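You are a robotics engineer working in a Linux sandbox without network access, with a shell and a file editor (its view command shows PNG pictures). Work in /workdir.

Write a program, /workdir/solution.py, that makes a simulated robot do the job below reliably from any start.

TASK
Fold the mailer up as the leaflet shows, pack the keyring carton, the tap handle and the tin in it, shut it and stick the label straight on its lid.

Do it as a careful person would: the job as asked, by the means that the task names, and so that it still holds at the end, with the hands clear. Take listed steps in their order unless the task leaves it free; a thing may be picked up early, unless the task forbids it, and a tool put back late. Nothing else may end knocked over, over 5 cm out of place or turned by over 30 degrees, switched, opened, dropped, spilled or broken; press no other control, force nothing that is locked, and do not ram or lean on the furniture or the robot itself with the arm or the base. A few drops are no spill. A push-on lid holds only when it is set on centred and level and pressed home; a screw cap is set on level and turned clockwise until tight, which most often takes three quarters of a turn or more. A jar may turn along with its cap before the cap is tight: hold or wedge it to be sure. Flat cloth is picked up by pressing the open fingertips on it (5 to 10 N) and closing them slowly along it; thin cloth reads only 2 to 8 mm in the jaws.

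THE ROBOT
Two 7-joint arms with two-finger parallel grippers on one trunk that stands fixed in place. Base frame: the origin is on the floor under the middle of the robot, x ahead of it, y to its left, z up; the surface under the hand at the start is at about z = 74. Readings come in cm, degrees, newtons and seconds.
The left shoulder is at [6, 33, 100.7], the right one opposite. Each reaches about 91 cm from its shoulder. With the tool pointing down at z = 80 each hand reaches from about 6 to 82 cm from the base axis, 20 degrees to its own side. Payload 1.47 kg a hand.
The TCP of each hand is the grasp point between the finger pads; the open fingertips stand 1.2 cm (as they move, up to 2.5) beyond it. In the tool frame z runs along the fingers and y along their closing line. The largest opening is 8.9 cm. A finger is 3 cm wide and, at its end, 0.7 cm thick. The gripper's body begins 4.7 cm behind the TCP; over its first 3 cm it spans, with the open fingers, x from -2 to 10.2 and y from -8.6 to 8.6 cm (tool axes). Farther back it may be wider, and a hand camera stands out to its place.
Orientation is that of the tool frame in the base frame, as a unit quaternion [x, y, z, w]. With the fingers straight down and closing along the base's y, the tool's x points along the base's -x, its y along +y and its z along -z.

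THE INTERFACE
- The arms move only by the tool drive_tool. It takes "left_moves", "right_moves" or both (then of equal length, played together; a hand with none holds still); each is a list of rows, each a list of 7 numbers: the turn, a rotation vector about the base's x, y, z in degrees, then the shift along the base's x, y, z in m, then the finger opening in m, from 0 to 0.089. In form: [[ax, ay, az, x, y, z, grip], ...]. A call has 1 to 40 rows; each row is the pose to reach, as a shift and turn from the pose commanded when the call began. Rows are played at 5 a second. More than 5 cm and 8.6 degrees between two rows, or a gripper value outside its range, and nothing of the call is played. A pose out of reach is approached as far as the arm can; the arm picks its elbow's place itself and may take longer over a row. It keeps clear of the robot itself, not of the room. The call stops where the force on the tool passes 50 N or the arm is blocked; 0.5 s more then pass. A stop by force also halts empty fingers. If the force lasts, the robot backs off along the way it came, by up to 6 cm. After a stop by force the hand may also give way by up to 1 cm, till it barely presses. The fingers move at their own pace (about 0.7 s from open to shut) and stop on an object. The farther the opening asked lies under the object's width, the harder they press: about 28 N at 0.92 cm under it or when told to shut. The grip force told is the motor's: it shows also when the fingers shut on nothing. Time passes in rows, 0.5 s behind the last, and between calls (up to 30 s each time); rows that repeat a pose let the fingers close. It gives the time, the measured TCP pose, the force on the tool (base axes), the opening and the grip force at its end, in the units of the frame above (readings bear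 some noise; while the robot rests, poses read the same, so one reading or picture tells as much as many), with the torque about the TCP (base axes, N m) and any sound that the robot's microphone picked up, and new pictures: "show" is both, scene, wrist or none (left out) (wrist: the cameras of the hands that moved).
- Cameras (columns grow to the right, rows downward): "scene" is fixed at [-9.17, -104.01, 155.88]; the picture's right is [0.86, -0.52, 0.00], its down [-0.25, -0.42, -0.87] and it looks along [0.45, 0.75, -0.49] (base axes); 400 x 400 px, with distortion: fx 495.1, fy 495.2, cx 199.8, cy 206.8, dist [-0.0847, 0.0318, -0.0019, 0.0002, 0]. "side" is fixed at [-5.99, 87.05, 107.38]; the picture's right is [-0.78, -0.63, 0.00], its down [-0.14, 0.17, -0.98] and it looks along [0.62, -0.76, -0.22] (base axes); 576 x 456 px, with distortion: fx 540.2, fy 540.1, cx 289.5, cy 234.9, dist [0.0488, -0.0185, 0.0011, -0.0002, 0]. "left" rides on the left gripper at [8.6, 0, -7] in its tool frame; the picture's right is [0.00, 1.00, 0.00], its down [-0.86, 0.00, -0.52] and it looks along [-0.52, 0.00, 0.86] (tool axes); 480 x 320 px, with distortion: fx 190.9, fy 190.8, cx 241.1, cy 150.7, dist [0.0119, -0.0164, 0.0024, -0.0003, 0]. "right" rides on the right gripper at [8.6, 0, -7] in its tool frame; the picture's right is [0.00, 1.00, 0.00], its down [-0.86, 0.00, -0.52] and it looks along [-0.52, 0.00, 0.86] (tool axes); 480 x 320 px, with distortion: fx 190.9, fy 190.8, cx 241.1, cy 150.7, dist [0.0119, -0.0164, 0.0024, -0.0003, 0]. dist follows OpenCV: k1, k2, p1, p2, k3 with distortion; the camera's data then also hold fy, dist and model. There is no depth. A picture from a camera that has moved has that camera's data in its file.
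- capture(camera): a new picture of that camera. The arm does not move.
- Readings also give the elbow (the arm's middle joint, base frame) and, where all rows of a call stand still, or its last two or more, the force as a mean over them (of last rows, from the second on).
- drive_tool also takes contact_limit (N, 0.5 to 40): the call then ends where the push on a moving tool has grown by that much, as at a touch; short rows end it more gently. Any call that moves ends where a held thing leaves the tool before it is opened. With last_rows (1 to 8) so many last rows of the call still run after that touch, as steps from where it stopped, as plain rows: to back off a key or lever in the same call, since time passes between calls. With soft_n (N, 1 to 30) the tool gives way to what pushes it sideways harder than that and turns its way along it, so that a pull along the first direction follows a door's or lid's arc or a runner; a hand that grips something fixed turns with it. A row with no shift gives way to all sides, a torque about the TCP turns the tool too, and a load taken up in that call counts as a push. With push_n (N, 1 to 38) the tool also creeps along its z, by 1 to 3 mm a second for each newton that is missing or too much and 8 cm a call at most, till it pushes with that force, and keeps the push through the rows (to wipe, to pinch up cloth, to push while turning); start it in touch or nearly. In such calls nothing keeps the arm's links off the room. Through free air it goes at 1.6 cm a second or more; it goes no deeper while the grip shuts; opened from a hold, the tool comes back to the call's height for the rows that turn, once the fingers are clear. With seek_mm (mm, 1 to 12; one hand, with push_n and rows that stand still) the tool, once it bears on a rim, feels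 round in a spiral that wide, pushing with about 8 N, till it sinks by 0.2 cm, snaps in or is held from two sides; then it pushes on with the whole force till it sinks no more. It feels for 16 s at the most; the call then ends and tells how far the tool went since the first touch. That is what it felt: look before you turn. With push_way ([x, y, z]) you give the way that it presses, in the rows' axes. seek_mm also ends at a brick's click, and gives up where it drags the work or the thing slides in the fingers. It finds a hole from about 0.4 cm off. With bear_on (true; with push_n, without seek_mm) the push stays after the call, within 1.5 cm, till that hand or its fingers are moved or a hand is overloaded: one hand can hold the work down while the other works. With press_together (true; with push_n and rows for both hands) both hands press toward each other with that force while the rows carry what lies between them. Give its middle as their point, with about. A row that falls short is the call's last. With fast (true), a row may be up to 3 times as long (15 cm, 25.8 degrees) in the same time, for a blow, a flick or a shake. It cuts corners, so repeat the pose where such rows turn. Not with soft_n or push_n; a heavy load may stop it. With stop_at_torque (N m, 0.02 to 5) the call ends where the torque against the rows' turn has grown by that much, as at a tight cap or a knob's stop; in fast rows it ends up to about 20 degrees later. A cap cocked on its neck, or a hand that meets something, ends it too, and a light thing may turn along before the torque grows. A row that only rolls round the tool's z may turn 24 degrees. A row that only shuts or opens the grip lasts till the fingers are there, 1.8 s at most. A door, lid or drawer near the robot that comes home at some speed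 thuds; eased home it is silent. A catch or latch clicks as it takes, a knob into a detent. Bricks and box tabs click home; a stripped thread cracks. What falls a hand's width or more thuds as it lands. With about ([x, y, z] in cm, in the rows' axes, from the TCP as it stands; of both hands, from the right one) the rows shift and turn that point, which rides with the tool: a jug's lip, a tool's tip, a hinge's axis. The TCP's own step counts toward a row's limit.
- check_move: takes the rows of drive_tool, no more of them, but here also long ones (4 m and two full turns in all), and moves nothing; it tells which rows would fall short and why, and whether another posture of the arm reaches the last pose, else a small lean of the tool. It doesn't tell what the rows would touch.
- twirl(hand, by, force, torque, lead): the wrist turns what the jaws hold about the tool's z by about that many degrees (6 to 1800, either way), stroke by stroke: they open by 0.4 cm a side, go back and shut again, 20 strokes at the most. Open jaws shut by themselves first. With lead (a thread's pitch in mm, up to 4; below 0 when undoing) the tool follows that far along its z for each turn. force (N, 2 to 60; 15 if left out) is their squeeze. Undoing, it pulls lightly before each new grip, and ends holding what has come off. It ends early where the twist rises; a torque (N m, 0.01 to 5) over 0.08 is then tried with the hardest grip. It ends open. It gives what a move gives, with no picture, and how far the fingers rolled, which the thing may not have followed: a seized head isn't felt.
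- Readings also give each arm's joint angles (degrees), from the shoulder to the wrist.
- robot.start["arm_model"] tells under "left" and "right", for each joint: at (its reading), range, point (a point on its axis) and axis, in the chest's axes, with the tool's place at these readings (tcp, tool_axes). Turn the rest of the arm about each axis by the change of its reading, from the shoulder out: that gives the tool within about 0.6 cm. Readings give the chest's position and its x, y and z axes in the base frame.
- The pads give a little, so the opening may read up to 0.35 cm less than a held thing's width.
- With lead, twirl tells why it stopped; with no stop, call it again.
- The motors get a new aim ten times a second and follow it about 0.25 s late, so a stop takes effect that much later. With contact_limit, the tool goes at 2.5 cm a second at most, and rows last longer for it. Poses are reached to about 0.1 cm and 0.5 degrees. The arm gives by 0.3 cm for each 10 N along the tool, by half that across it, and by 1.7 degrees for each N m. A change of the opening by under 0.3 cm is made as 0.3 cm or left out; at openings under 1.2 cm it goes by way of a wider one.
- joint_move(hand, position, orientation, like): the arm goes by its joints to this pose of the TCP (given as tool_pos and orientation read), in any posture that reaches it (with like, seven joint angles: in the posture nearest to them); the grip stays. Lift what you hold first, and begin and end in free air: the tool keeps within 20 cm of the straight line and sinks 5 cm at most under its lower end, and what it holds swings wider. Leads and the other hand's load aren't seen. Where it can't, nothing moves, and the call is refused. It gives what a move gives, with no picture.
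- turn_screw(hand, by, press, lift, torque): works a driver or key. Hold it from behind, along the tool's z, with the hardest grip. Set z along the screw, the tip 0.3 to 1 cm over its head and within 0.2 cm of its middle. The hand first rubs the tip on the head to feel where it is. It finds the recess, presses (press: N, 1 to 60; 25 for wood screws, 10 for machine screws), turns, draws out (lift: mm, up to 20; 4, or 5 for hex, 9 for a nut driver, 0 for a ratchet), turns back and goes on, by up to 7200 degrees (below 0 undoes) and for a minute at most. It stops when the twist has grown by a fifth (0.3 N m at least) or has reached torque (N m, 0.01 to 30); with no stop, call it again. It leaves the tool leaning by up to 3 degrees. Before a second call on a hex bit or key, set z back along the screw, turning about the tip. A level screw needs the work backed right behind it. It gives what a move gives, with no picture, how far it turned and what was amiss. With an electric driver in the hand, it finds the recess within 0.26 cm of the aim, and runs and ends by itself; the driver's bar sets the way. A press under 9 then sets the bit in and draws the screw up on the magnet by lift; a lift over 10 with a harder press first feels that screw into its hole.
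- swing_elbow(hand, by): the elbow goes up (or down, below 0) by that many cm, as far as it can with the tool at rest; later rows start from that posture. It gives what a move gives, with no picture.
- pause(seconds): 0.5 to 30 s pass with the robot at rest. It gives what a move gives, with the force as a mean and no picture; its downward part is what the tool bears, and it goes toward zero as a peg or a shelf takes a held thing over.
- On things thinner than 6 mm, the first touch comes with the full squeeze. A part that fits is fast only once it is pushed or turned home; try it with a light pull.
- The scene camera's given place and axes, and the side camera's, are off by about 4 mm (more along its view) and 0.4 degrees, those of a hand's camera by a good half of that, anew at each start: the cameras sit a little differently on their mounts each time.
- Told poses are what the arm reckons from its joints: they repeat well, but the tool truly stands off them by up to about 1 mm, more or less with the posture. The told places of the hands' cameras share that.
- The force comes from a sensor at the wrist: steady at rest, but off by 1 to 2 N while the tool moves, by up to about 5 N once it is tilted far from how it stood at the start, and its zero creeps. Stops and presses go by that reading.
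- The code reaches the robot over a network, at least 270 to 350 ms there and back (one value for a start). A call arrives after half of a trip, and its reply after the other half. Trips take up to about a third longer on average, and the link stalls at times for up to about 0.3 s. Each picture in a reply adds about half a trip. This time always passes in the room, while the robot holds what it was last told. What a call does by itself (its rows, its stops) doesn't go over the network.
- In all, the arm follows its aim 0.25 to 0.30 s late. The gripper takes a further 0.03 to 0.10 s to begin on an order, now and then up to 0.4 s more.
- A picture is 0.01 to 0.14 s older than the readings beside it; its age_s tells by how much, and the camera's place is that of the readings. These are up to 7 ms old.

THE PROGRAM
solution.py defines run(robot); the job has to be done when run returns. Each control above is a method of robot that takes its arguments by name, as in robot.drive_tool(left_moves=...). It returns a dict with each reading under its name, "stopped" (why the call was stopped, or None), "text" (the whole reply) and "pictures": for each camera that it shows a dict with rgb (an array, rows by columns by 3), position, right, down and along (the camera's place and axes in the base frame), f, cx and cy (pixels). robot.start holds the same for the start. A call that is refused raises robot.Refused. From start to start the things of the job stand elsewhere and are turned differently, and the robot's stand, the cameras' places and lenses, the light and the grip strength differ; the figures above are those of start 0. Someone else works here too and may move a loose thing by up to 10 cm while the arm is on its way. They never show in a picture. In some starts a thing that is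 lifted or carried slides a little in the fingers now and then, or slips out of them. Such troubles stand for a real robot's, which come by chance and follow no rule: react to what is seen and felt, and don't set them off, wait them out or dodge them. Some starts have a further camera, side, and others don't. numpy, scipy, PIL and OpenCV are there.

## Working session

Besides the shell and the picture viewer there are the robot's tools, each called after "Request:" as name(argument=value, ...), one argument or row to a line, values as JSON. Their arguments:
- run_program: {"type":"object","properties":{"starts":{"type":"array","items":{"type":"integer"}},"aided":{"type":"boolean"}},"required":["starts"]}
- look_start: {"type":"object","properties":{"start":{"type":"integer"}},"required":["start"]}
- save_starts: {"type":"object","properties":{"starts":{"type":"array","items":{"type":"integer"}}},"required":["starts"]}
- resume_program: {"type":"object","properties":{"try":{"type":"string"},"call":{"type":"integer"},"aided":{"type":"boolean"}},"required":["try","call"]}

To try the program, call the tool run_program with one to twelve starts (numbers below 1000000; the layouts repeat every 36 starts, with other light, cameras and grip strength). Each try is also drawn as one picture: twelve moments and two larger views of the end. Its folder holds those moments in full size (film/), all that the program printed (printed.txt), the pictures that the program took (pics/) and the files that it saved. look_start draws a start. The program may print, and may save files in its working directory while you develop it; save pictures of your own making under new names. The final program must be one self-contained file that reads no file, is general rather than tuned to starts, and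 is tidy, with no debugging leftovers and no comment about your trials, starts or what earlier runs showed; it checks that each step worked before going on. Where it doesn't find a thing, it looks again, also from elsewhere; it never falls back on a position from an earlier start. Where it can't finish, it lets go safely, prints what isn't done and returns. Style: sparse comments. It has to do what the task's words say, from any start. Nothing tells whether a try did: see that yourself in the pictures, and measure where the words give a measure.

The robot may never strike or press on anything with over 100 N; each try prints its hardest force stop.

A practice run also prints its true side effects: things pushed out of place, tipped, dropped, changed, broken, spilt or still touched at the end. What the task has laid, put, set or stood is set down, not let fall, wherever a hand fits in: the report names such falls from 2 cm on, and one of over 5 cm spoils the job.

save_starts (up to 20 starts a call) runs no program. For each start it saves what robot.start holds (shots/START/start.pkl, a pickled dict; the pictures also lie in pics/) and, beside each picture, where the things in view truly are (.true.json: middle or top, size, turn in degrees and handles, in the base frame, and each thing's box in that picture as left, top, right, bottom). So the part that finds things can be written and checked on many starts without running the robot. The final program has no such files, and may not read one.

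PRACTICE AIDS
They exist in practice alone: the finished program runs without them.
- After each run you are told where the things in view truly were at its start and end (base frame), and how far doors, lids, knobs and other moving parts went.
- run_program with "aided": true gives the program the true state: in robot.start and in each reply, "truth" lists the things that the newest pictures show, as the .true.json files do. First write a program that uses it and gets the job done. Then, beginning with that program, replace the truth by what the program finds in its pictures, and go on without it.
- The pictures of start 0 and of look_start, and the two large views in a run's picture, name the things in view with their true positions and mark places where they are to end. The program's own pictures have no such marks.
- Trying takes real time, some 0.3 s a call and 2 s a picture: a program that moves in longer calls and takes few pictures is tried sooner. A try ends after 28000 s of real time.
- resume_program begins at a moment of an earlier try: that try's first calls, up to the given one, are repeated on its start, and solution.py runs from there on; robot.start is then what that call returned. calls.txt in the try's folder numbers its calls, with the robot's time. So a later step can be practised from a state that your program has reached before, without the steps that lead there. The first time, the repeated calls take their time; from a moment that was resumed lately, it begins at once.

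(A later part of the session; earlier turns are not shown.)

```bash
cd /workdir && ls && cat core.py && cat fold.py
```

```text
__pycache__
blank_avg.png
core.py
dev.py
fold.py
mont.py
pics
poses.pkl
runs
shots
solution.py
start0
summ.py
vis.py
import numpy as np
from scipy.spatial.transform import Rotation as Rot

TABLE = 74.0
HAND = {1: 'left', -1: 'right'}
DOWN = Rot.from_quat([0, 1, 0, 0])
UP = np.array([0, 0, 1.0])
CARD = 0.27
HALF_U, HALF_V, EAR_V, WALL = 5.15, 9.33, 9.0, 6.83
OUTER, TOP, INNER = 6.79, 0.7, 6.58


def rx(d): return Rot.from_euler('x', d, degrees=True)
def ry(d): return Rot.from_euler('y', d, degrees=True)
def rz(d): return Rot.from_euler('z', d, degrees=True)
def cos(d): return np.cos(np.radians(d))
def sin(d): return np.sin(np.radians(d))
def ray(d): return np.array([cos(d), sin(d)])
def ramp(x, x0, x1, y0, y1): return float(np.interp(x, [x0, x1], [y0, y1]))


def tool(s, lean=0, roll=0, pitch=0):
    """Hand s leans to its own side and (pitch) to the robot; roll 0 has the camera in front, 90 inward."""
    return ry(-pitch) * rx(-s * lean) * rz(s * roll) * DOWN


def tip_length(grip):
    return float(np.interp(grip, [0, 3, 6, 7.5, 8.9], [2.45, 2.47, 2.08, 1.72, 1.2]))


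class Frame:
    def __init__(self, origin, yaw, z=TABLE):
        self.o = np.array([origin[0], origin[1], z], float)
        self.yaw = yaw
        self.R = rz(yaw)

    def at(self, p): return self.o + self.R.apply(p)
    def local(self, p): return self.R.inv().apply(np.asarray(p, float) - self.o)

    def tip(self, p, R, grip=0, x=0, y=0):
        """The pose that puts the point (x, y) of the fingertips' plane at p."""
        R = self.R * R
        return self.at(p) - R.apply([x, y, tip_length(grip)]), R, grip


class Arms:
    def __init__(self, robot):
        self.robot, self.last = robot, robot.start
        self.cmd = {}
        for s in HAND:
            self.cmd[s] = (*self.pose(s), min(8.9, self.opening(s)))

    def pose(self, s):
        return np.array(self.last[HAND[s] + '_tool_pos'], float), Rot.from_quat(self.last[HAND[s] + '_orientation'])

    def force(self, s): return np.array(self.last[HAND[s] + '_ft_force'], float)
    def opening(self, s): return float(self.last[HAND[s] + '_opening'])
    def sync(self, s): self.cmd[s] = (*self.pose(s), self.cmd[s][2])

    def shifted(self, s, d, grip=None):
        p, R, g = self.cmd[s]
        return p + d, R, g if grip is None else grip

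    def rows(self, ways, step, turn):
        rows, now = {s: [] for s in ways}, {s: self.cmd[s] for s in ways}
        for k in range(max(map(len, ways.values()))):
            goal = {s: w[min(k, len(w) - 1)] for s, w in ways.items()}
            spin = {s: (goal[s][1] * now[s][1].inv()).as_rotvec() for s in ways}
            n = max(max(np.linalg.norm(goal[s][0] - now[s][0]) / step, np.degrees(np.linalg.norm(spin[s])) / turn)
                    for s in ways)
            n = max(1, int(np.ceil(n - 1e-6)))
            for s in ways:
                (p0, R0, g0), (p1, _, g1) = now[s], goal[s]
                rows[s] += [(p0 + (p1 - p0) * t, Rot.from_rotvec(spin[s] * t) * R0, g0 + (g1 - g0) * t)
                            for t in np.arange(1, n + 1) / n]
            now = goal
        return rows

    def go(self, ways, step=4.0, turn=8.4, dwell=0, show=None, **options):
        """Drives through {hand: [(position, rotation, grip), ...]}; False where the move was cut short."""
        rows = self.rows(ways, step, turn)
        rows = {s: r + r[-1:] * dwell for s, r in rows.items()}
        count = len(next(iter(rows.values())))
        for a in range(0, count, 40):
            args = dict(options)
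            for s in rows:
                p0, R0, _ = self.cmd[s]
                args[HAND[s] + '_moves'] = [
                    [*np.degrees((R * R0.inv()).as_rotvec()).tolist(), *((p - p0) / 100).tolist(),
                     float(np.clip(g / 100, 0, 0.089))] for p, R, g in rows[s][a:a + 40]]
            if show and a + 40 >= count:
                args['show'] = show
            self.last = self.robot.drive_tool(**args)
            for s in rows:
                self.cmd[s] = rows[s][a:a + 40][-1]
            short = 'out of reach' in self.last['text']
            if self.last['stopped'] or short:
                print('CUT', self.last['stopped'], [l[:200] for l in self.last['text'].split('\n') if 'out of reach' in l])
                for s in (HAND if self.last['stopped'] else rows):
                    self.sync(s)
                return False
            if 'push_n' in options:
                for s in rows:
                    self.sync(s)
        return True
from core import *
import dev


class Job:
    def __init__(self, robot):
        self.arms = Arms(robot)
        self.locate()

    def locate(self):
        f = dev.tframe(self.arms.last)
        self.box = Frame(f.o, f.psi)
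        return self.box

    def note(self, tag, *cams):
        r = self.arms.last; m = dev.truth(r).get('mailer')
        a = ' '.join(f'{dev.short(n)}={v}' for n, v in sorted(dev.angles(r).items()) if abs(v) > 1)
        print(f"{r['clock']:.0f} {tag}", *[HAND[s][0].upper() + ','.join(f'{v:.0f}' for v in self.arms.force(s)) for s in HAND], a,
              f"@{m['centre'][0]},{m['centre'][1]},{m['yaw'] + 90:.0f},t{m['tilt']}" if m else '',
              *[l[:80] for l in r['text'].split('\n') if 'sound' in l or 'click' in l or 'heard' in l])
        for c in cams: self.arms.robot.capture(camera=c)

    def rest(self, s):
        return self.box.tip([-8, s * 22, 24], tool(s, 20, 45), 3)

    def hold_side(self, s, force=28):
        A, B = self.arms, self.box
        def at(h): return B.tip([0, s * 15.7, h], tool(s, 40, 90), 8.2, x=-1.5)
        A.go({s: [at(8), at(1), at(-0.7)]}, dwell=1)
        f = A.force(s)[2]
        A.go({s: [A.shifted(s, -UP * np.clip((force - f) * 0.97 / max(f, 8), -0.5, 1.5))]}, dwell=1)
        self.note('held')

    def pry(self, s, B, start, way, R, grip, x, y, path, push=8):
        """Presses a finger against the card's edge and lifts it by friction along path (inward, up)."""
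        A = self.arms
        start, way = np.array([*start, 0.0]), np.array([*way, 0.0])
        def at(d, h): return B.tip(start + way * d + UP * h, R, grip, x, y)
        A.go({s: [at(-0.8, 5), at(-0.8, 0.5), at(-0.8, 0.5), at(-0.8, 0)]})
        way = B.R.apply(way)
        A.go({s: [A.cmd[s]]}, dwell=7, push_n=push, push_way=way.tolist())
        gap = (A.pose(s)[0] - at(0, 0)[0]) @ way
        self.note(f'edge {gap:.2f}')
        p0 = A.pose(s)[0]
        A.go({s: [A.shifted(s, way * d + UP * h) for d, h in [(0, 0), (0, 0)] + path]}, push_n=push, push_way=way.tolist())
        self.note(f'pried {(A.pose(s)[0] - p0) @ way - path[-1][0]:.2f}')

    def back_wall(self, s):
        A, B = self.arms, self.box
        L, slant = 15.15, 18
        self.pry(s, B, (HALF_U + L, s * 10.3), (-cos(slant), -s * sin(slant)), tool(s, 0, slant), 0, 1.5, 0,
                 [(L * (1 - cos(a)) * 1.15, L * sin(a)) for a in (1, 2.5, 4.5, 7, 10, 13, 16, 19, 22, 25)])
        def at(a):
            lean, d = ramp(a, 25, 55, 0, 45), ramp(a, 30, 70, 0.2, 3.0)
            r = L - d * cos(lean) * (a > 90)
            p = [HALF_U + r * cos(a) + 0.14, s * (10.3 - d * sin(lean)), r * sin(a) - d * cos(lean) * (a <= 90)]
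            return B.tip(p, tool(s, lean, ramp(a, 30, 60, slant, 0)), 0, x=1.5)
        A.go({s: [at(a) for a in range(30, 91, 5)]}); self.note('BW 90', 'side')
        A.go({s: [at(a) for a in range(95, 136, 5)]}); self.note('BW 135')
        def low(a, r=6.0): return B.tip([HALF_U + r * cos(a) + 0.14 * sin(a), s * 5, 0.14 + r * sin(a) - 0.14 * cos(a) + 0.3], tool(s, 30), 0, x=1.5)
        A.go({s: [low(133, 10), low(135, 7), low(140), low(145), low(150)]}, dwell=3); self.note('BW 150', 'side')
        A.go({s: [low(135, 7), low(133, 10)] + [at(a) for a in range(130, 69, -10)]})
        A.go({s: [A.shifted(s, B.R.apply([1, s * 12, 4]))]}); self.note('BW free')

    def front_wall(self, s):
        A, B = self.arms, self.box
        v = -s * 3
        self.pry(s, B, (-HALF_U - WALL, v), (1, 0), tool(s), 0, -1.5, 0,
                 [(WALL * (1 - cos(a)) * 1.15, WALL * sin(a)) for a in (2, 5, 9, 13, 17, 21, 25, 30)])
        def at(a):
            d = ramp(a, 30, 70, 0.2, 1.2)
            r = WALL - d * (a > 90)
            p = [-HALF_U - r * cos(a) - 0.14 * sin(a), v, 0.14 + r * sin(a) - 0.14 * cos(a) - d * (a <= 90)]
            return B.tip(p, tool(s, 0, 0, ramp(a, 90, 130, 0, 10)), 0, x=-1.5)
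        A.go({s: [at(a) for a in range(35, 151, 5)]}, dwell=3); self.note('FW 150')
        A.go({s: [at(a) for a in range(140, 69, -10)] + [B.tip([-11, v, 12], tool(s))]}); self.note('FW free', 'side')

    def ear(self, s, e):
        A, B = self.arms, self.box
        R = tool(s, 58, 90)
        def at(u, v, h=3.3): return B.tip([e * (HALF_U + u), s * (EAR_V + v), h], R, 0, x=1.5)
        A.go({s: [at(3, 9, 9), at(3, 3.0), at(0.5, 2.8), at(-1.3, 2.6), at(-2.6, 1.6), at(-3.2, 0)]}, step=1.5); self.note('ear 90')
        A.go({s: [at(-3.1, -1.8), at(-2.4, -3.4), at(-1.6, -4.2), at(-1.2, -4.2)]}, step=1, dwell=3); self.note('ear 170', 'side')
        A.go({s: [at(-2.4, -3.4), at(-3.1, -1.8), at(-3.6, 0), at(-4.5, 3), at(-4.5, 9, 9)]}, step=2); self.note('ear free')

    def grip_front(self, s):
        A, B = self.arms, self.box
        R = tool(s, 48, 90)
        def at(d, g, down=0): return B.tip([-HALF_U, s * (3.6 + d * sin(48)), 4.7 + d * cos(48) - down], R, g)
        A.go({s: [at(14, 4), at(0, 4), at(0, 0)]}, dwell=2)
        A.go({s: [at(0, 0, 0.5)]}, dwell=1); self.note(f'grip {A.opening(s)}')

    def side(self, s):
        A, B = self.arms, self.box
        u, R = -1.5, tool(s, 8)
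        def chain(a, c, r): return OUTER * ray(a) + TOP * ray(a + c / 2) + r * ray(a + c) + 0.14 * ray(a + c - 90) + [0, 0.14]
        def at(p, g, finger=1, R=R): return B.tip([u, s * (HALF_V + p[0]), p[1]], R, g, y=s * finger * g / 2)
        full = OUTER + TOP + INNER
        path = [chain(a, 2 * a, INNER) for a in (0.4, 1, 2, 3.5, 5, 7, 9, 11)] + [chain(14, 26, INNER), chain(18, 28, INNER)]
        self.pry(s, B, (-2.8, s * (HALF_V + full)), (0, -s), R, 3, 0, s * 1.5, [(full - p[0], p[1]) for p in path])
        u = -2.8
        ways = [at(chain(a, c, INNER) - [0, d], 3) for a, c, d in ((24, 30, 0.4), (32, 30, 0.8), (40, 30, 1.3), (50, 30, 1.8), (60, 30, 2))]
        u = -1.0
        ways += [at(chain(a, c, 4.6), 3) for a, c in ((70, 32), (80, 35), (90, 40))]
        A.go({s: ways}, step=1.5); self.note('outer 90', 'side')
        A.go({s: [at(chain(90, c, 4.6), 3) for c in (50, 60, 70, 80, 92)] + [at(chain(90, 92, 4.4), g) for g in (2, 1, 0, 0)]}, step=1.5)
        self.note('roll 92', 'side')
        p = chain(90, 75, 4.4); g = 5.3; V = tool(s, 3)
        A.go({s: [at(p, 0, -1, V)] + [at(p, x, -1, V) for x in (1.5, 3, 4.3, g, g)]}, step=1.5); self.note('straddle', 'side')
        V = tool(s)
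        A.go({s: [at([-4.6, 6], 5.1, -1, V), at([-4.5, 4.5], 4.7, -1, V), at([-4.0, 2.8], 4.15, -1, V)]}, step=0.8); self.note('down', 'side')
        A.go({s: [at([0.14, 2.8], g, 1, V) for g in (3.5, 3, 2.5, 2, 1.5)] + [B.tip([u, s * (HALF_V - 0.35), 2.8], V, 0)]}, dwell=3)
        self.note(f'pinched {A.opening(s)}', 'side')
        A.go({s: [A.shifted(s, 0, 2.5), A.shifted(s, 0, 2.5), A.shifted(s, UP * 8, 2.5)]}); self.note('side free', 'side')

    def clear(self, s, grip=None):
        A = self.arms
        back = -A.cmd[s][1].apply([0, 0, 1])
        A.go({s: ([A.shifted(s, 0, grip)] * 2 if grip else []) + [A.shifted(s, UP * 2, grip), A.shifted(s, UP * 2 + back * 10, grip)]})
```

```bash
cd /workdir && cat dev.py && cat solution.py && cat vis.py && cat mont.py && cat summ.py
```

```text
import numpy as np, json, pickle
from scipy.spatial.transform import Rotation as Rot, Slerp
DOWN=Rot.from_quat([0,1,0,0])
def rz(d): return Rot.from_euler('z',d,degrees=True)
def ry(d): return Rot.from_euler('y',d,degrees=True)
def rx(d): return Rot.from_euler('x',d,degrees=True)
def axes(z,y):
    z=np.array(z,float); z/=np.linalg.norm(z); y=np.array(y,float); y-=z*(y@z); y/=np.linalg.norm(y)
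    return Rot.from_matrix(np.c_[np.cross(y,z),y,z])
class Bot:
    def __init__(s,robot):
        s.r=robot; s.last=robot.start; s.cmd={}; s.grip={}
        for h in ('left','right'):
            s.sync(h); s.grip[h]=min(8.9,s.last[h+'_opening'])
    def sync(s,h):
        s.cmd[h]=(np.array(s.last[h+'_tool_pos'],float),Rot.from_quat(s.last[h+'_orientation']))
    def pos(s,h): return np.array(s.last[h+'_tool_pos'],float)
    def force(s,h): return np.array(s.last[h+'_ft_force'],float)
    def go(s,left=None,right=None,step=3.0,turn=8.0,show=None,hold=0,**kw):
        """left/right: lists of (p,R,grip) waypoints of equal length"""
        ways={h:w for h,w in (('left',left),('right',right)) if w is not None}
        ways={h:([w] if isinstance(w,tuple) else w) for h,w in ways.items()}
        cur={h:(s.cmd[h][0],s.cmd[h][1],s.grip[h]) for h in ways}
        rows={h:[] for h in ways}
        for k in range(len(next(iter(ways.values())))):
            nxt={}; n=1
            for h in ways:
                p,R,g=ways[h][k]; p0,R0,g0=cur[h]
                p=p0 if p is None else np.array(p,float); R=R0 if R is None else R; g=g0 if g is None else g
                nxt[h]=(p,R,g)
                n=max(n,int(np.ceil(np.linalg.norm(p-p0)/step-1e-6)),int(np.ceil(np.degrees((R*R0.inv()).magnitude())/turn-1e-6)))
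            for h in ways:
                p,R,g=nxt[h]; p0,R0,g0=cur[h]; rv=(R*R0.inv()).as_rotvec()
                for i in range(1,n+1):
                    t=i/n; rows[h].append((p0+(p-p0)*t,Rot.from_rotvec(rv*t)*R0,g0+(g-g0)*t))
            cur=nxt
        for h in ways: rows[h]+=[rows[h][-1]]*hold
        N=len(next(iter(rows.values())))
        for a in range(0,N,40):
            args={}
            for h in ways:
                p0,R0=s.cmd[h]
                args[h+'_moves']=[[*map(float,np.degrees((R*R0.inv()).as_rotvec())),*map(float,(p-p0)/100),float(np.clip(g/100,0,0.089))] for p,R,g in rows[h][a:a+40]]
            if show and a+40>=N: args['show']=show
            s.last=s.r.drive_tool(**args,**kw)
            for h in ways:
                p,R,g=rows[h][a:a+40][-1]; s.cmd[h]=(p,R); s.grip[h]=g
            if s.last['stopped']:
                if 'as much as was asked' not in s.last['stopped']: print('STOPPED',s.last['stopped'])
                for h in ('left','right'): s.sync(h)
                return s.last
        for h in ways:
            e=np.linalg.norm(s.pos(h)-s.cmd[h][0]); ea=np.degrees((Rot.from_quat(s.last[h+'_orientation'])*s.cmd[h][1].inv()).magnitude())
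            if 'push_n' in kw: s.sync(h)
            elif 'out of reach' in s.last['text']:
                print('  short',h,round(e,2),round(ea,1), s.last[h+'_joint angles'],notes(s.last)); s.sync(h)
        return s.last
    def snap(s,cam):
        r=s.r.capture(camera=cam); s.cap=r; return r
def truth(r): 
    t=r.get('truth',[])
    if isinstance(t,dict): t=t.get('things',t)
    return {x['name']:x for x in t}
def angles(r):
    return {n.replace('mailer ',''):round(t['now']) for n,t in truth(r).items() if 'now' in t}
class Frame:
    def __init__(s,o,psi): s.o=np.array([o[0],o[1],74.0]); s.psi=psi; s.R=rz(psi)
    def p(s,u,v,w): return s.o+s.R.apply([u,v,w])
    def inv(s,p): return s.R.inv().apply(np.array(p)-s.o)
def tframe(r):
    T=truth(r); m=T['mailer']; psi=np.radians(m['yaw']+90); o=np.array(m['centre'][:2])
    a=[np.arctan2(*((np.array(t['pivot'][:2])-o)[::-1]))+(np.pi/2 if 'right' in n else -np.pi/2) for n,t in T.items() if 'inner' in n or 'wall top' in n]
    d=[(x-psi+np.pi)%(2*np.pi)-np.pi for x in a]; d=[x for x in d if abs(x)<0.02]
    if d: psi+=np.mean(d)
    return Frame(o,np.degrees(psi))
def short(n): return ''.join(w[0] for w in n.split()).upper()
def rep(b,tag=''):
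    r=b.last; T=truth(r); m=T.get('mailer')
    a=' '.join(f'{short(n)}={v}' for n,v in sorted(angles(r).items()) if v!=0)
    print(f"[{r['clock']:.0f}] {tag} L{np.round(b.force('left'),1).tolist()} R{np.round(b.force('right'),1).tolist()} | {a} |",(m['centre'],m['yaw'],m['tilt']) if m else '')

def notes(r):
    return [l[:250] for l in r['text'].split('\n') if not l.startswith(('left_','right_','clock','chest','left joints','right joints','truth'))]
def reach(g): return float(np.interp(g,[0,3,6,7.5,8.9],[2.45,2.47,2.08,1.72,1.2]))
def tipw(F,uvw,R,g=0,at=(0,0)):
    """pose whose fingertip point (tool x,y = at) is at uvw; R in frame F"""
    R=F.R*R
    return (F.p(*uvw)-R.apply([at[0],at[1],reach(g)]),R,g)
FING=np.array([[x,y*s,-z] for x in (-1.5,1.5) for s in (-1,1) for z in np.arange(0,4.01,0.1) for y in (0.4,)]+
              [[x,s*min(0.4+z,1.2),-z] for x in (-0.8,0.8) for s in (-1,1) for z in np.arange(0,4.01,0.1)])
def touch(hinge,out,a,R,r,L):
    """tip-centre position (frame coords) so that shut fingers touch the outer face of a panel at angle a, tip at radius r"""
    hinge=np.array(hinge,float); out=np.array(out,float); c,s=np.cos(np.radians(a)),np.sin(np.radians(a))
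    rad=out*c+np.array([0,0,s]); n=-out*s+np.array([0,0,c])
    P=R.apply(FING); k=P@rad+r<=L
    if not k.any(): k=P@rad<=(P@rad).min()+0.05
    return hinge+rad*r-n*(0.14+(P[k]@n).max())
def low(R): return -R.apply(FING)[:,2].min()
import os,time
def ticket(tag):
    k=0
    while True:
        try: os.makedirs(f'/tmp/tickets/{tag}_{k}'); return k
        except FileExistsError: k+=1
def brief(b,tag='',h=('left','right')):
    r=b.last; a=' '.join(f'{short(n)}={v}' for n,v in sorted(angles(r).items()) if v!=0); m=truth(r).get('mailer')
    print(f"{r['clock']:.0f} {tag}",*[x[0].upper()+','.join(f'{v:.0f}' for v in b.force(x)) for x in h],a,(f"@{m['centre'][0]},{m['centre'][1]},{m['yaw']+90:.0f},t{m['tilt']}" if m else ''))
import sys; sys.path.insert(0,'/workdir')
from fold import *
def state(J,way):
    r=J.arms.last; a=dev.angles(r); T=dev.truth(r); f=J.arms.force(-1)
    return f"N{-f@way:.1f} z{f[2]:.1f} A{sum(v for n,v in a.items() if 'left' not in n)}"
def trial(J,name,start,way,R,g,x,y,L,N,mode,h,n,kappa=1.0,top=2.2):
    A=J.arms; B=J.locate(); s=-1
    start, way = np.array([*start, 0.0]), np.array([*way, 0.0])
    def at(d, h): return B.tip(start + way * d + UP * h, R, g, x, y)
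    A.go({s: [at(-0.8, 3), at(-0.8, 0.5), at(-0.8, 0.5), at(-0.8, h)]})
    w = B.R.apply(way)
    A.go({s: [A.cmd[s]]}, dwell=7, push_n=N, push_way=w.tolist()); out=[state(J,w)]
    opt=dict(push_n=N,push_way=w.tolist()) if mode=='push' else {}
    p0=A.pose(s)[0]
    A.go({s:[A.shifted(s,w*(kappa*(L-np.sqrt(L*L-z*z)))+UP*z) for z in np.linspace(0,top,n+1)[1:]]},**opt); out.append(state(J,w)+f' d{(A.pose(s)[0]-p0)@w:.2f}')
    A.go({s:[A.cmd[s]]},dwell=8); out.append(state(J,w))
    A.go({s:[A.shifted(s,-w*1.5)]},dwell=1); A.sync(s)
    print(name,N,mode,h,n,kappa,'|',' | '.join(out),np.round(J.locate().o[:2]-B.o[:2],1))
def run(robot):
    J=Job(robot); A=J.arms; B=J.box; k=dev.ticket('p3')
    u,v=[(1,0),(1,0),(-1,-2),(0,-2)][k]
    def at(h): return B.tip([u, v, h], tool(1, 45, 90), 4, x=-1.5)
    A.go({1:[at(12)],-1:[B.tip([[-16,-5,12],[-18,-5,12],[21,-12,12],[0,-26,12]][k],tool(-1),0)]})
    A.go({1:[at(1),at(-1.3)]},dwell=1); J.note('held')
    V=[(8,'push',-0.05,5),(8,'pos',-0.05,5),(5,'pos',-0.05,5),(8,'pos',0.05,5),(8,'pos',-0.05,2),(12,'pos',-0.05,5)]
    if k==0:
        for x in V: trial(J,'FWn',(-11.98,-3),(1,0),tool(-1),0,-1.5,0,6.83,*x)
    if k==1:
        for x in V: trial(J,'FWp',(-11.98,-3),(1,0),tool(-1,0,90,8),3,0,-1.5,6.83,*x)
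    if k==2:
        for x in V: trial(J,'wing',(20.3,-10.3),(-cos(18),sin(18)),tool(-1,0,18),0,1.5,0,13,*x)
    if k==3:
        for x in V[:3]: trial(J,'siden',(-2.8,-23.4),(0,1),tool(-1,0,90),0,1.5,0,10,*x)
        for x in V[:3]: trial(J,'sidep',(-2.8,-23.4),(0,1),tool(-1,8),3,0,-1.5,10,*x)
import numpy as np, cv2, json
from PIL import Image
def load(f):
    c=json.load(open(f.replace('.png','.json')))
    c={k:(np.array(v) if isinstance(v,list) else v) for k,v in c.items()}
    c['rgb']=np.array(Image.open(f).convert('RGB')); return c
def project(c,P):
    d=np.asarray(P,float)-c['position']; z=d@c['along']
    z=np.where(z>1e-3,z,np.nan)
    x=(d@c['right'])/z; y=(d@c['down'])/z
    k1,k2,p1,p2,k3=c.get('dist',np.zeros(5)); r2=x*x+y*y
    s=1+k1*r2+k2*r2**2+k3*r2**3
    xd=x*s+2*p1*x*y+p2*(r2+2*x*x); yd=y*s+p1*(r2+2*y*y)+2*p2*x*y
    xd=np.where(r2<3.2,xd,np.nan)
    return np.stack([c['f']*xd+c['cx'],c.get('fy',c['f'])*yd+c['cy']],-1)
def rect(c,o,psi,ur,vr,res,z):
    u=np.arange(ur[1],ur[0],-res); v=np.arange(vr[1],vr[0],-res)
    U,V=np.meshgrid(u,v,indexing='ij'); cs,sn=np.cos(np.radians(psi)),np.sin(np.radians(psi))
    P=np.stack([o[0]+U*cs-V*sn,o[1]+U*sn+V*cs,np.full_like(U,z)],-1)
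    q=np.nan_to_num(project(c,P),nan=-10).astype(np.float32)
    return cv2.remap(c['rgb'],q[...,0],q[...,1],cv2.INTER_CUBIC)
import sys
from PIL import Image, ImageDraw
import os
def mont(files,n,scale,out,rot=False):
    ims=[Image.open(f).convert('RGB') for f in files]
    if rot: ims=[i.rotate(180) for i in ims]
    ims=[i.resize((int(i.width*scale),int(i.height*scale)),Image.LANCZOS) for i in ims]
    w=max(i.width for i in ims); h=max(i.height for i in ims)
    M=Image.new('RGB',(w*n,h*((len(ims)+n-1)//n)))
    for k,i in enumerate(ims):
        ImageDraw.Draw(i).text((3,3),os.path.basename(files[k]),fill=(255,255,0))
        M.paste(i,((k%n)*w,(k//n)*h))
    M.save(out)
if __name__=='__main__':
    a=sys.argv[1:]; rot='-r' in a; a=[x for x in a if x!='-r']
    mont(a[2:],int(a[0]),float(a[1]),'/tmp/m.png',rot)
import json,glob,sys
def things(s):
    out={}
    for f in sorted(glob.glob(f'shots/{s}/pics/*.true.json')):
        for t in json.load(open(f))['things']:
            out.setdefault(t['name'],t)
    return out
if __name__=='__main__':
    for n,t in things(sys.argv[1]).items():
        t=dict(t); t.pop('box',None); print(t)
```

View /workdir/start0/pics/000_scene.png

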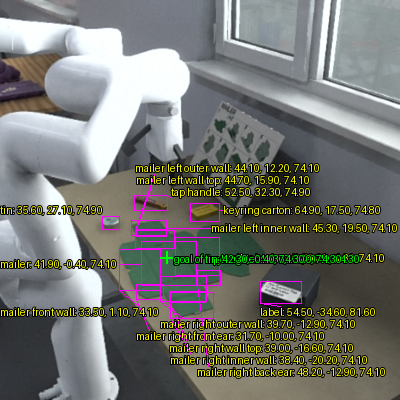

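View /workdir/start0/pics/000_right.png

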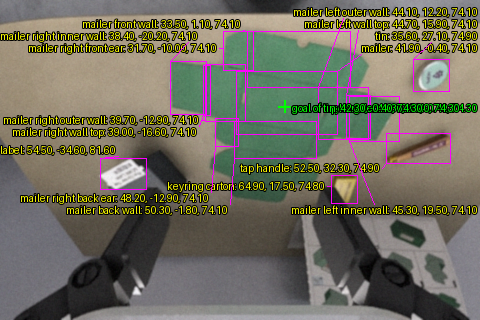

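View /workdir/start0/pics/000_side.png

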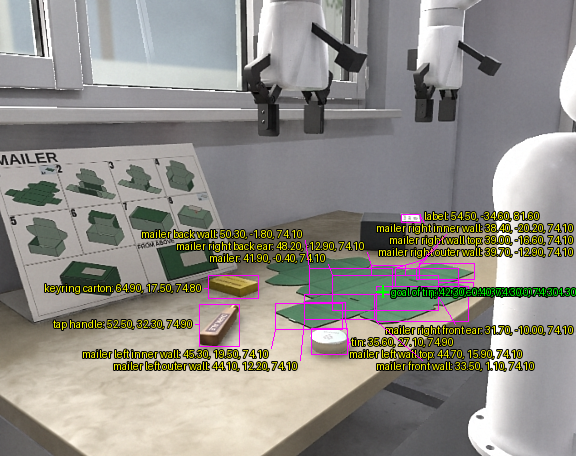

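```bash
cd /workdir && python3 summ.py 0 | cut -c1-420; ls runs; ls pics | head
```

```text
{'name': 'mailer', 'centre': [41.9, -0.4, 74.1], 'size': [18.6, 10.3, 0.3], 'yaw': -100.0, 'tilt': 0, 'foot_top_z': [74.0, 74.3]}
{'name': 'keyring carton', 'centre': [64.9, 17.5, 74.8], 'size': [8.5, 5.0, 1.7], 'yaw': 1.0, 'tilt': 0, 'foot_top_z': [74.0, 75.7]}
{'name': 'mailer inside', 'top': [42.3, -0.4, 74.3], 'size': [14.2, 7.6], 'yaw': -100.0}
{'name': 'tap handle', 'centre': [52.5, 32.3, 74.9], 'size': [12.9, 2.9, 1.8], 'yaw': 118.0, 'tilt': 0, 'foot_top_z': [74.0, 75.8]}
{'name': 'tin', 'centre': [35.6, 27.1, 74.9], 'size': [5.4, 5.4, 1.8], 'yaw': 21.0, 'tilt': 0, 'foot_top_z': [74.0, 75.8]}
{'name': 'label', 'centre': [54.5, -34.6, 81.6], 'size': [8.9, 4.4, 0.0], 'yaw': -61.0, 'tilt': 0, 'foot_top_z': [81.5, 81.6]}
{'name': 'mailer right outer wall', 'centre': [39.7, -12.9, 74.1], 'moves': 'turns', 'axis': [-0.99, 0.17, 0.0], 'pivot': [40.3, -9.6, 74.1], 'now': -0.0, 'shut_open': [90.0, 0.0]}
{'name': 'mailer left inner wall', 'centre': [45.3, 19.5, 74.1], 'handles': [[45.8, 22.0, 74.1]], 'moves': 'turns', 'axis': [0.99, -0.17, 0.0], 'pivot': [44.8, 16.2, 74.1], 'now': -0.0, 'shut_open': [90.0, 0.0]}
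{'name': 'mailer right front ear', 'centre': [31.7, -10.0, 74.1], 'handles': [[31.7, -11.7, 74.1]], 'moves': 'turns', 'axis': [-0.99, 0.17, 0.0], 'pivot': [31.8, -7.7, 74.1], 'now': -0.0, 'shut_open': [90.0, 0.0]}
{'name': 'mailer right wall top', 'centre': [39.0, -16.6, 74.1], 'moves': 'turns', 'axis': [-0.99, 0.17, 0.0], 'pivot': [39.1, -16.3, 74.1], 'now': -0.0, 'shut_open': [90.0, 0.0]}
{'name': 'mailer right inner wall', 'centre': [38.4, -20.2, 74.1], 'handles': [[38.0, -22.8, 74.1]], 'moves': 'turns', 'axis': [-0.99, 0.17, 0.0], 'pivot': [39.0, -16.9, 74.1], 'now': -0.0, 'shut_open': [90.0, 0.0]}
{'name': 'mailer left wall top', 'centre': [44.7, 15.9, 74.1], 'moves': 'turns', 'axis': [0.99, -0.17, 0.0], 'pivot': [44.6, 15.5, 74.1], 'now': -0.0, 'shut_open': [90.0, 0.0]}
{'name': 'mailer right back ear', 'centre': [48.2, -12.9, 74.1], 'handles': [[47.6, -14.5, 74.1]], 'moves': 'turns', 'axis': [-0.99, 0.17, 0.0], 'pivot': [48.8, -10.7, 74.1], 'now': 0.0, 'shut_open': [90.0, 0.0]}
{'name': 'mailer front wall', 'centre': [33.5, 1.1, 74.1], 'moves': 'turns', 'axis': [0.17, 0.99, 0.0], 'pivot': [36.8, 0.5, 74.1], 'now': 0.0, 'shut_open': [90.0, 0.0]}
{'name': 'mailer back wall', 'centre': [50.3, -1.8, 74.1], 'moves': 'turns', 'axis': [-0.17, -0.99, 0.0], 'pivot': [46.9, -1.3, 74.1], 'now': -0.0, 'shut_open': [90.0, 0.0]}
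{'name': 'mailer left outer wall', 'centre': [44.1, 12.2, 74.1], 'moves': 'turns', 'axis': [0.99, -0.17, 0.0], 'pivot': [43.5, 8.8, 74.1], 'now': -0.0, 'shut_open': [90.0, 0.0]}
003_start0
004_start24
005_start25
006_start25
007_start25
008_start25
009_start25
010_start24
011_start24
012_start24
013_start0
013_start1
013_start22
013_start25
014_start0
014_start25
014_start36
014_start61
014_start72
014_start97
015_start25
015_start61
015_start97
016_start0
017_start0
017_start108
017_start36
017_start72
```

```bash
cd /workdir && for d in runs/017_*; do echo $d; head -c 700 $d/printed.txt; echo; done; d=$(grep -l FWn runs/017_*/printed.txt | xargs dirname); head -20 $d/calls.txt | cut -c1-250
```

```text
runs/017_start0
5 held L-6,5,33 R0,0,0  @42.0,-0.5,-10,t0
FWn 8 push -0.05 5 1.0 | N7.8 z2.6 A0 | N0.1 z-0.2 A0 d0.71 | N0.0 z-0.2 A0 [0.2 0. ]
CUT stopped in row 5 (left hand): the force on the tool passed its limit at 50 N (the readings are from after the stop); the commanded pose is now the measured one []
FWn 8 pos -0.05 5 1.0 | N8.6 z4.7 A0 | N-0.2 z0.1 A0 d0.35 | N0.0 z0.2 A0 [-0.1  0. ]
FWn 5 pos -0.05 5 1.0 | N3.1 z0.8 A0 | N0.2 z0.0 A1 d0.41 | N0.3 z0.2 A1 [ 0.3 -0.1]
FWn 8 pos 0.05 5 1.0 | N3.5 z1.2 A0 | N0.2 z-0.2 A1 d0.41 | N0.1 z-0.3 A1 [0.9 0. ]
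FWn 8 pos -0.05 2 1.0 | N4.9 z4.7 A0 | N-0.0 z0.1 A1 d0.60 | N0.1 z0.0 A1 [ 0.5 -0.1]
FWn 12 pos -0.05 5 1.0 | N3.9 z1.1 A0 | N0.2 z-0.1 A1 d0.47 | N0
runs/017_start108
6 held L-8,5,37 R0,0,0  @42.0,-0.4,-10,t0
CUT stopped in row 2 (left hand): the force on the tool passed its limit at 50 N (the readings are from after the stop); the commanded pose is now the measured one []
FWp 8 push -0.05 5 1.0 | N7.0 z5.1 A0 | N-0.2 z0.2 A0 d0.10 | N-0.1 z0.2 A0 [ 0.2 -0.1]
FWp 8 pos -0.05 5 1.0 | N3.7 z4.2 A0 | N-0.1 z0.2 A1 d0.53 | N-0.1 z0.2 A1 [ 0.3 -0.1]
FWp 5 pos -0.05 5 1.0 | N1.8 z3.2 A1 | N-0.1 z0.2 A1 d0.45 | N-0.2 z0.2 A1 [0. 0.]
FWp 8 pos 0.05 5 1.0 | N3.4 z0.9 A0 | N-0.0 z0.1 A1 d0.51 | N-0.0 z0.1 A1 [ 0.8 -0.1]
FWp 8 pos -0.05 2 1.0 | N4.7 z4.8 A1 | N-0.1 z0.4 A1 d0.51 | N-0.0 z0.2 A1 [ 0.4 -0.1]
FWp 12 pos -0.05 5 1.0 | N4.4 z4.8 A0 | N-0.2 z0.1 A1 d0.58 
runs/017_start36
6 held L-8,6,35 R-0,0,0  @42.1,-0.5,-10,t0
wing 8 push -0.05 5 1.0 | N8.0 z0.1 A0 | N-0.2 z-0.1 A1 d0.87 | N-0.0 z0.1 A1 [0. 0.]
wing 8 pos -0.05 5 1.0 | N8.3 z-0.1 A2 | N7.4 z0.0 A16 d0.19 | N7.5 z0.1 A16 [0. 0.]
wing 5 pos -0.05 5 1.0 | N5.6 z0.0 A2 | N4.4 z-0.3 A14 d0.16 | N4.4 z-0.3 A14 [0. 0.]
wing 8 pos 0.05 5 1.0 | N7.6 z-0.1 A2 | N8.8 z0.7 A17 d0.22 | N8.5 z0.6 A17 [0. 0.]
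wing 8 pos -0.05 2 1.0 | N8.4 z-0.3 A2 | N7.1 z0.2 A15 d0.20 | N7.0 z0.5 A15 [0. 0.]
wing 12 pos -0.05 5 1.0 | N12.0 z-0.1 A2 | N11.4 z0.9 A17 d0.26 | N11.4 z1.0 A17 [ 0.  -0.1]

runs/017_start72
6 held L-7,8,34 R-0,-0,0  @42.0,-0.5,-10,t0
siden 8 push -0.05 5 1.0 | N7.6 z1.2 A0 | N5.0 z0.5 A16 d0.24 | N4.9 z0.4 A16 [0. 0.]
siden 8 pos -0.05 5 1.0 | N5.2 z3.7 A0 | N5.6 z0.7 A15 d0.21 | N5.6 z0.7 A15 [0.1 0. ]
siden 5 pos -0.05 5 1.0 | N5.4 z1.4 A0 | N5.0 z0.4 A15 d0.19 | N5.2 z0.6 A15 [0. 0.]
sidep 8 push -0.05 5 1.0 | N5.2 z8.4 A0 | N0.1 z0.0 A0 d1.39 | N0.0 z-0.1 A0 [0. 0.]
sidep 8 pos -0.05 5 1.0 | N6.7 z5.5 A0 | N5.3 z0.7 A17 d0.25 | N5.4 z0.7 A17 [0. 0.]
sidep 5 pos -0.05 5 1.0 | N3.7 z7.9 A0 | N0.3 z-0.1 A0 d0.39 | N0.1 z-0.1 A0 [ 0.1 -0.1]

1 2.9 s drive_tool
2 4.8 s drive_tool
3 6.8 s drive_tool
4 9.2 s drive_tool
5 11.1 s drive_tool
6 13.7 s drive_tool
7 14.9 s drive_tool
8 16.6 s drive_tool
9 19.0 s drive_tool
10 21.0 s drive_tool
11 23.6 s drive_tool
12 24.9 s drive_tool
13 26.5 s drive_tool
14 28.9 s drive_tool
15 30.8 s drive_tool
16 33.4 s drive_tool
17 34.7 s drive_tool
18 36.3 s drive_tool
19 38.8 s drive_tool
20 40.6 s drive_tool
```

```bash
cd /workdir && ls runs/017_start0/film; python3 mont.py 2 0.8 runs/017_start0/film/0[1-2]*.png 2>/dev/null || python3 mont.py 2 0.8 $(ls runs/017_start0/film/* | sed -n 2,3p)
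```

```text
00_0s.png
01_7s.png
02_14s.png
03_19s.png
04_25s.png
05_31s.png
06_36s.png
07_43s.png
08_49s.png
09_54s.png
10_60s.png
11_64s.png
```

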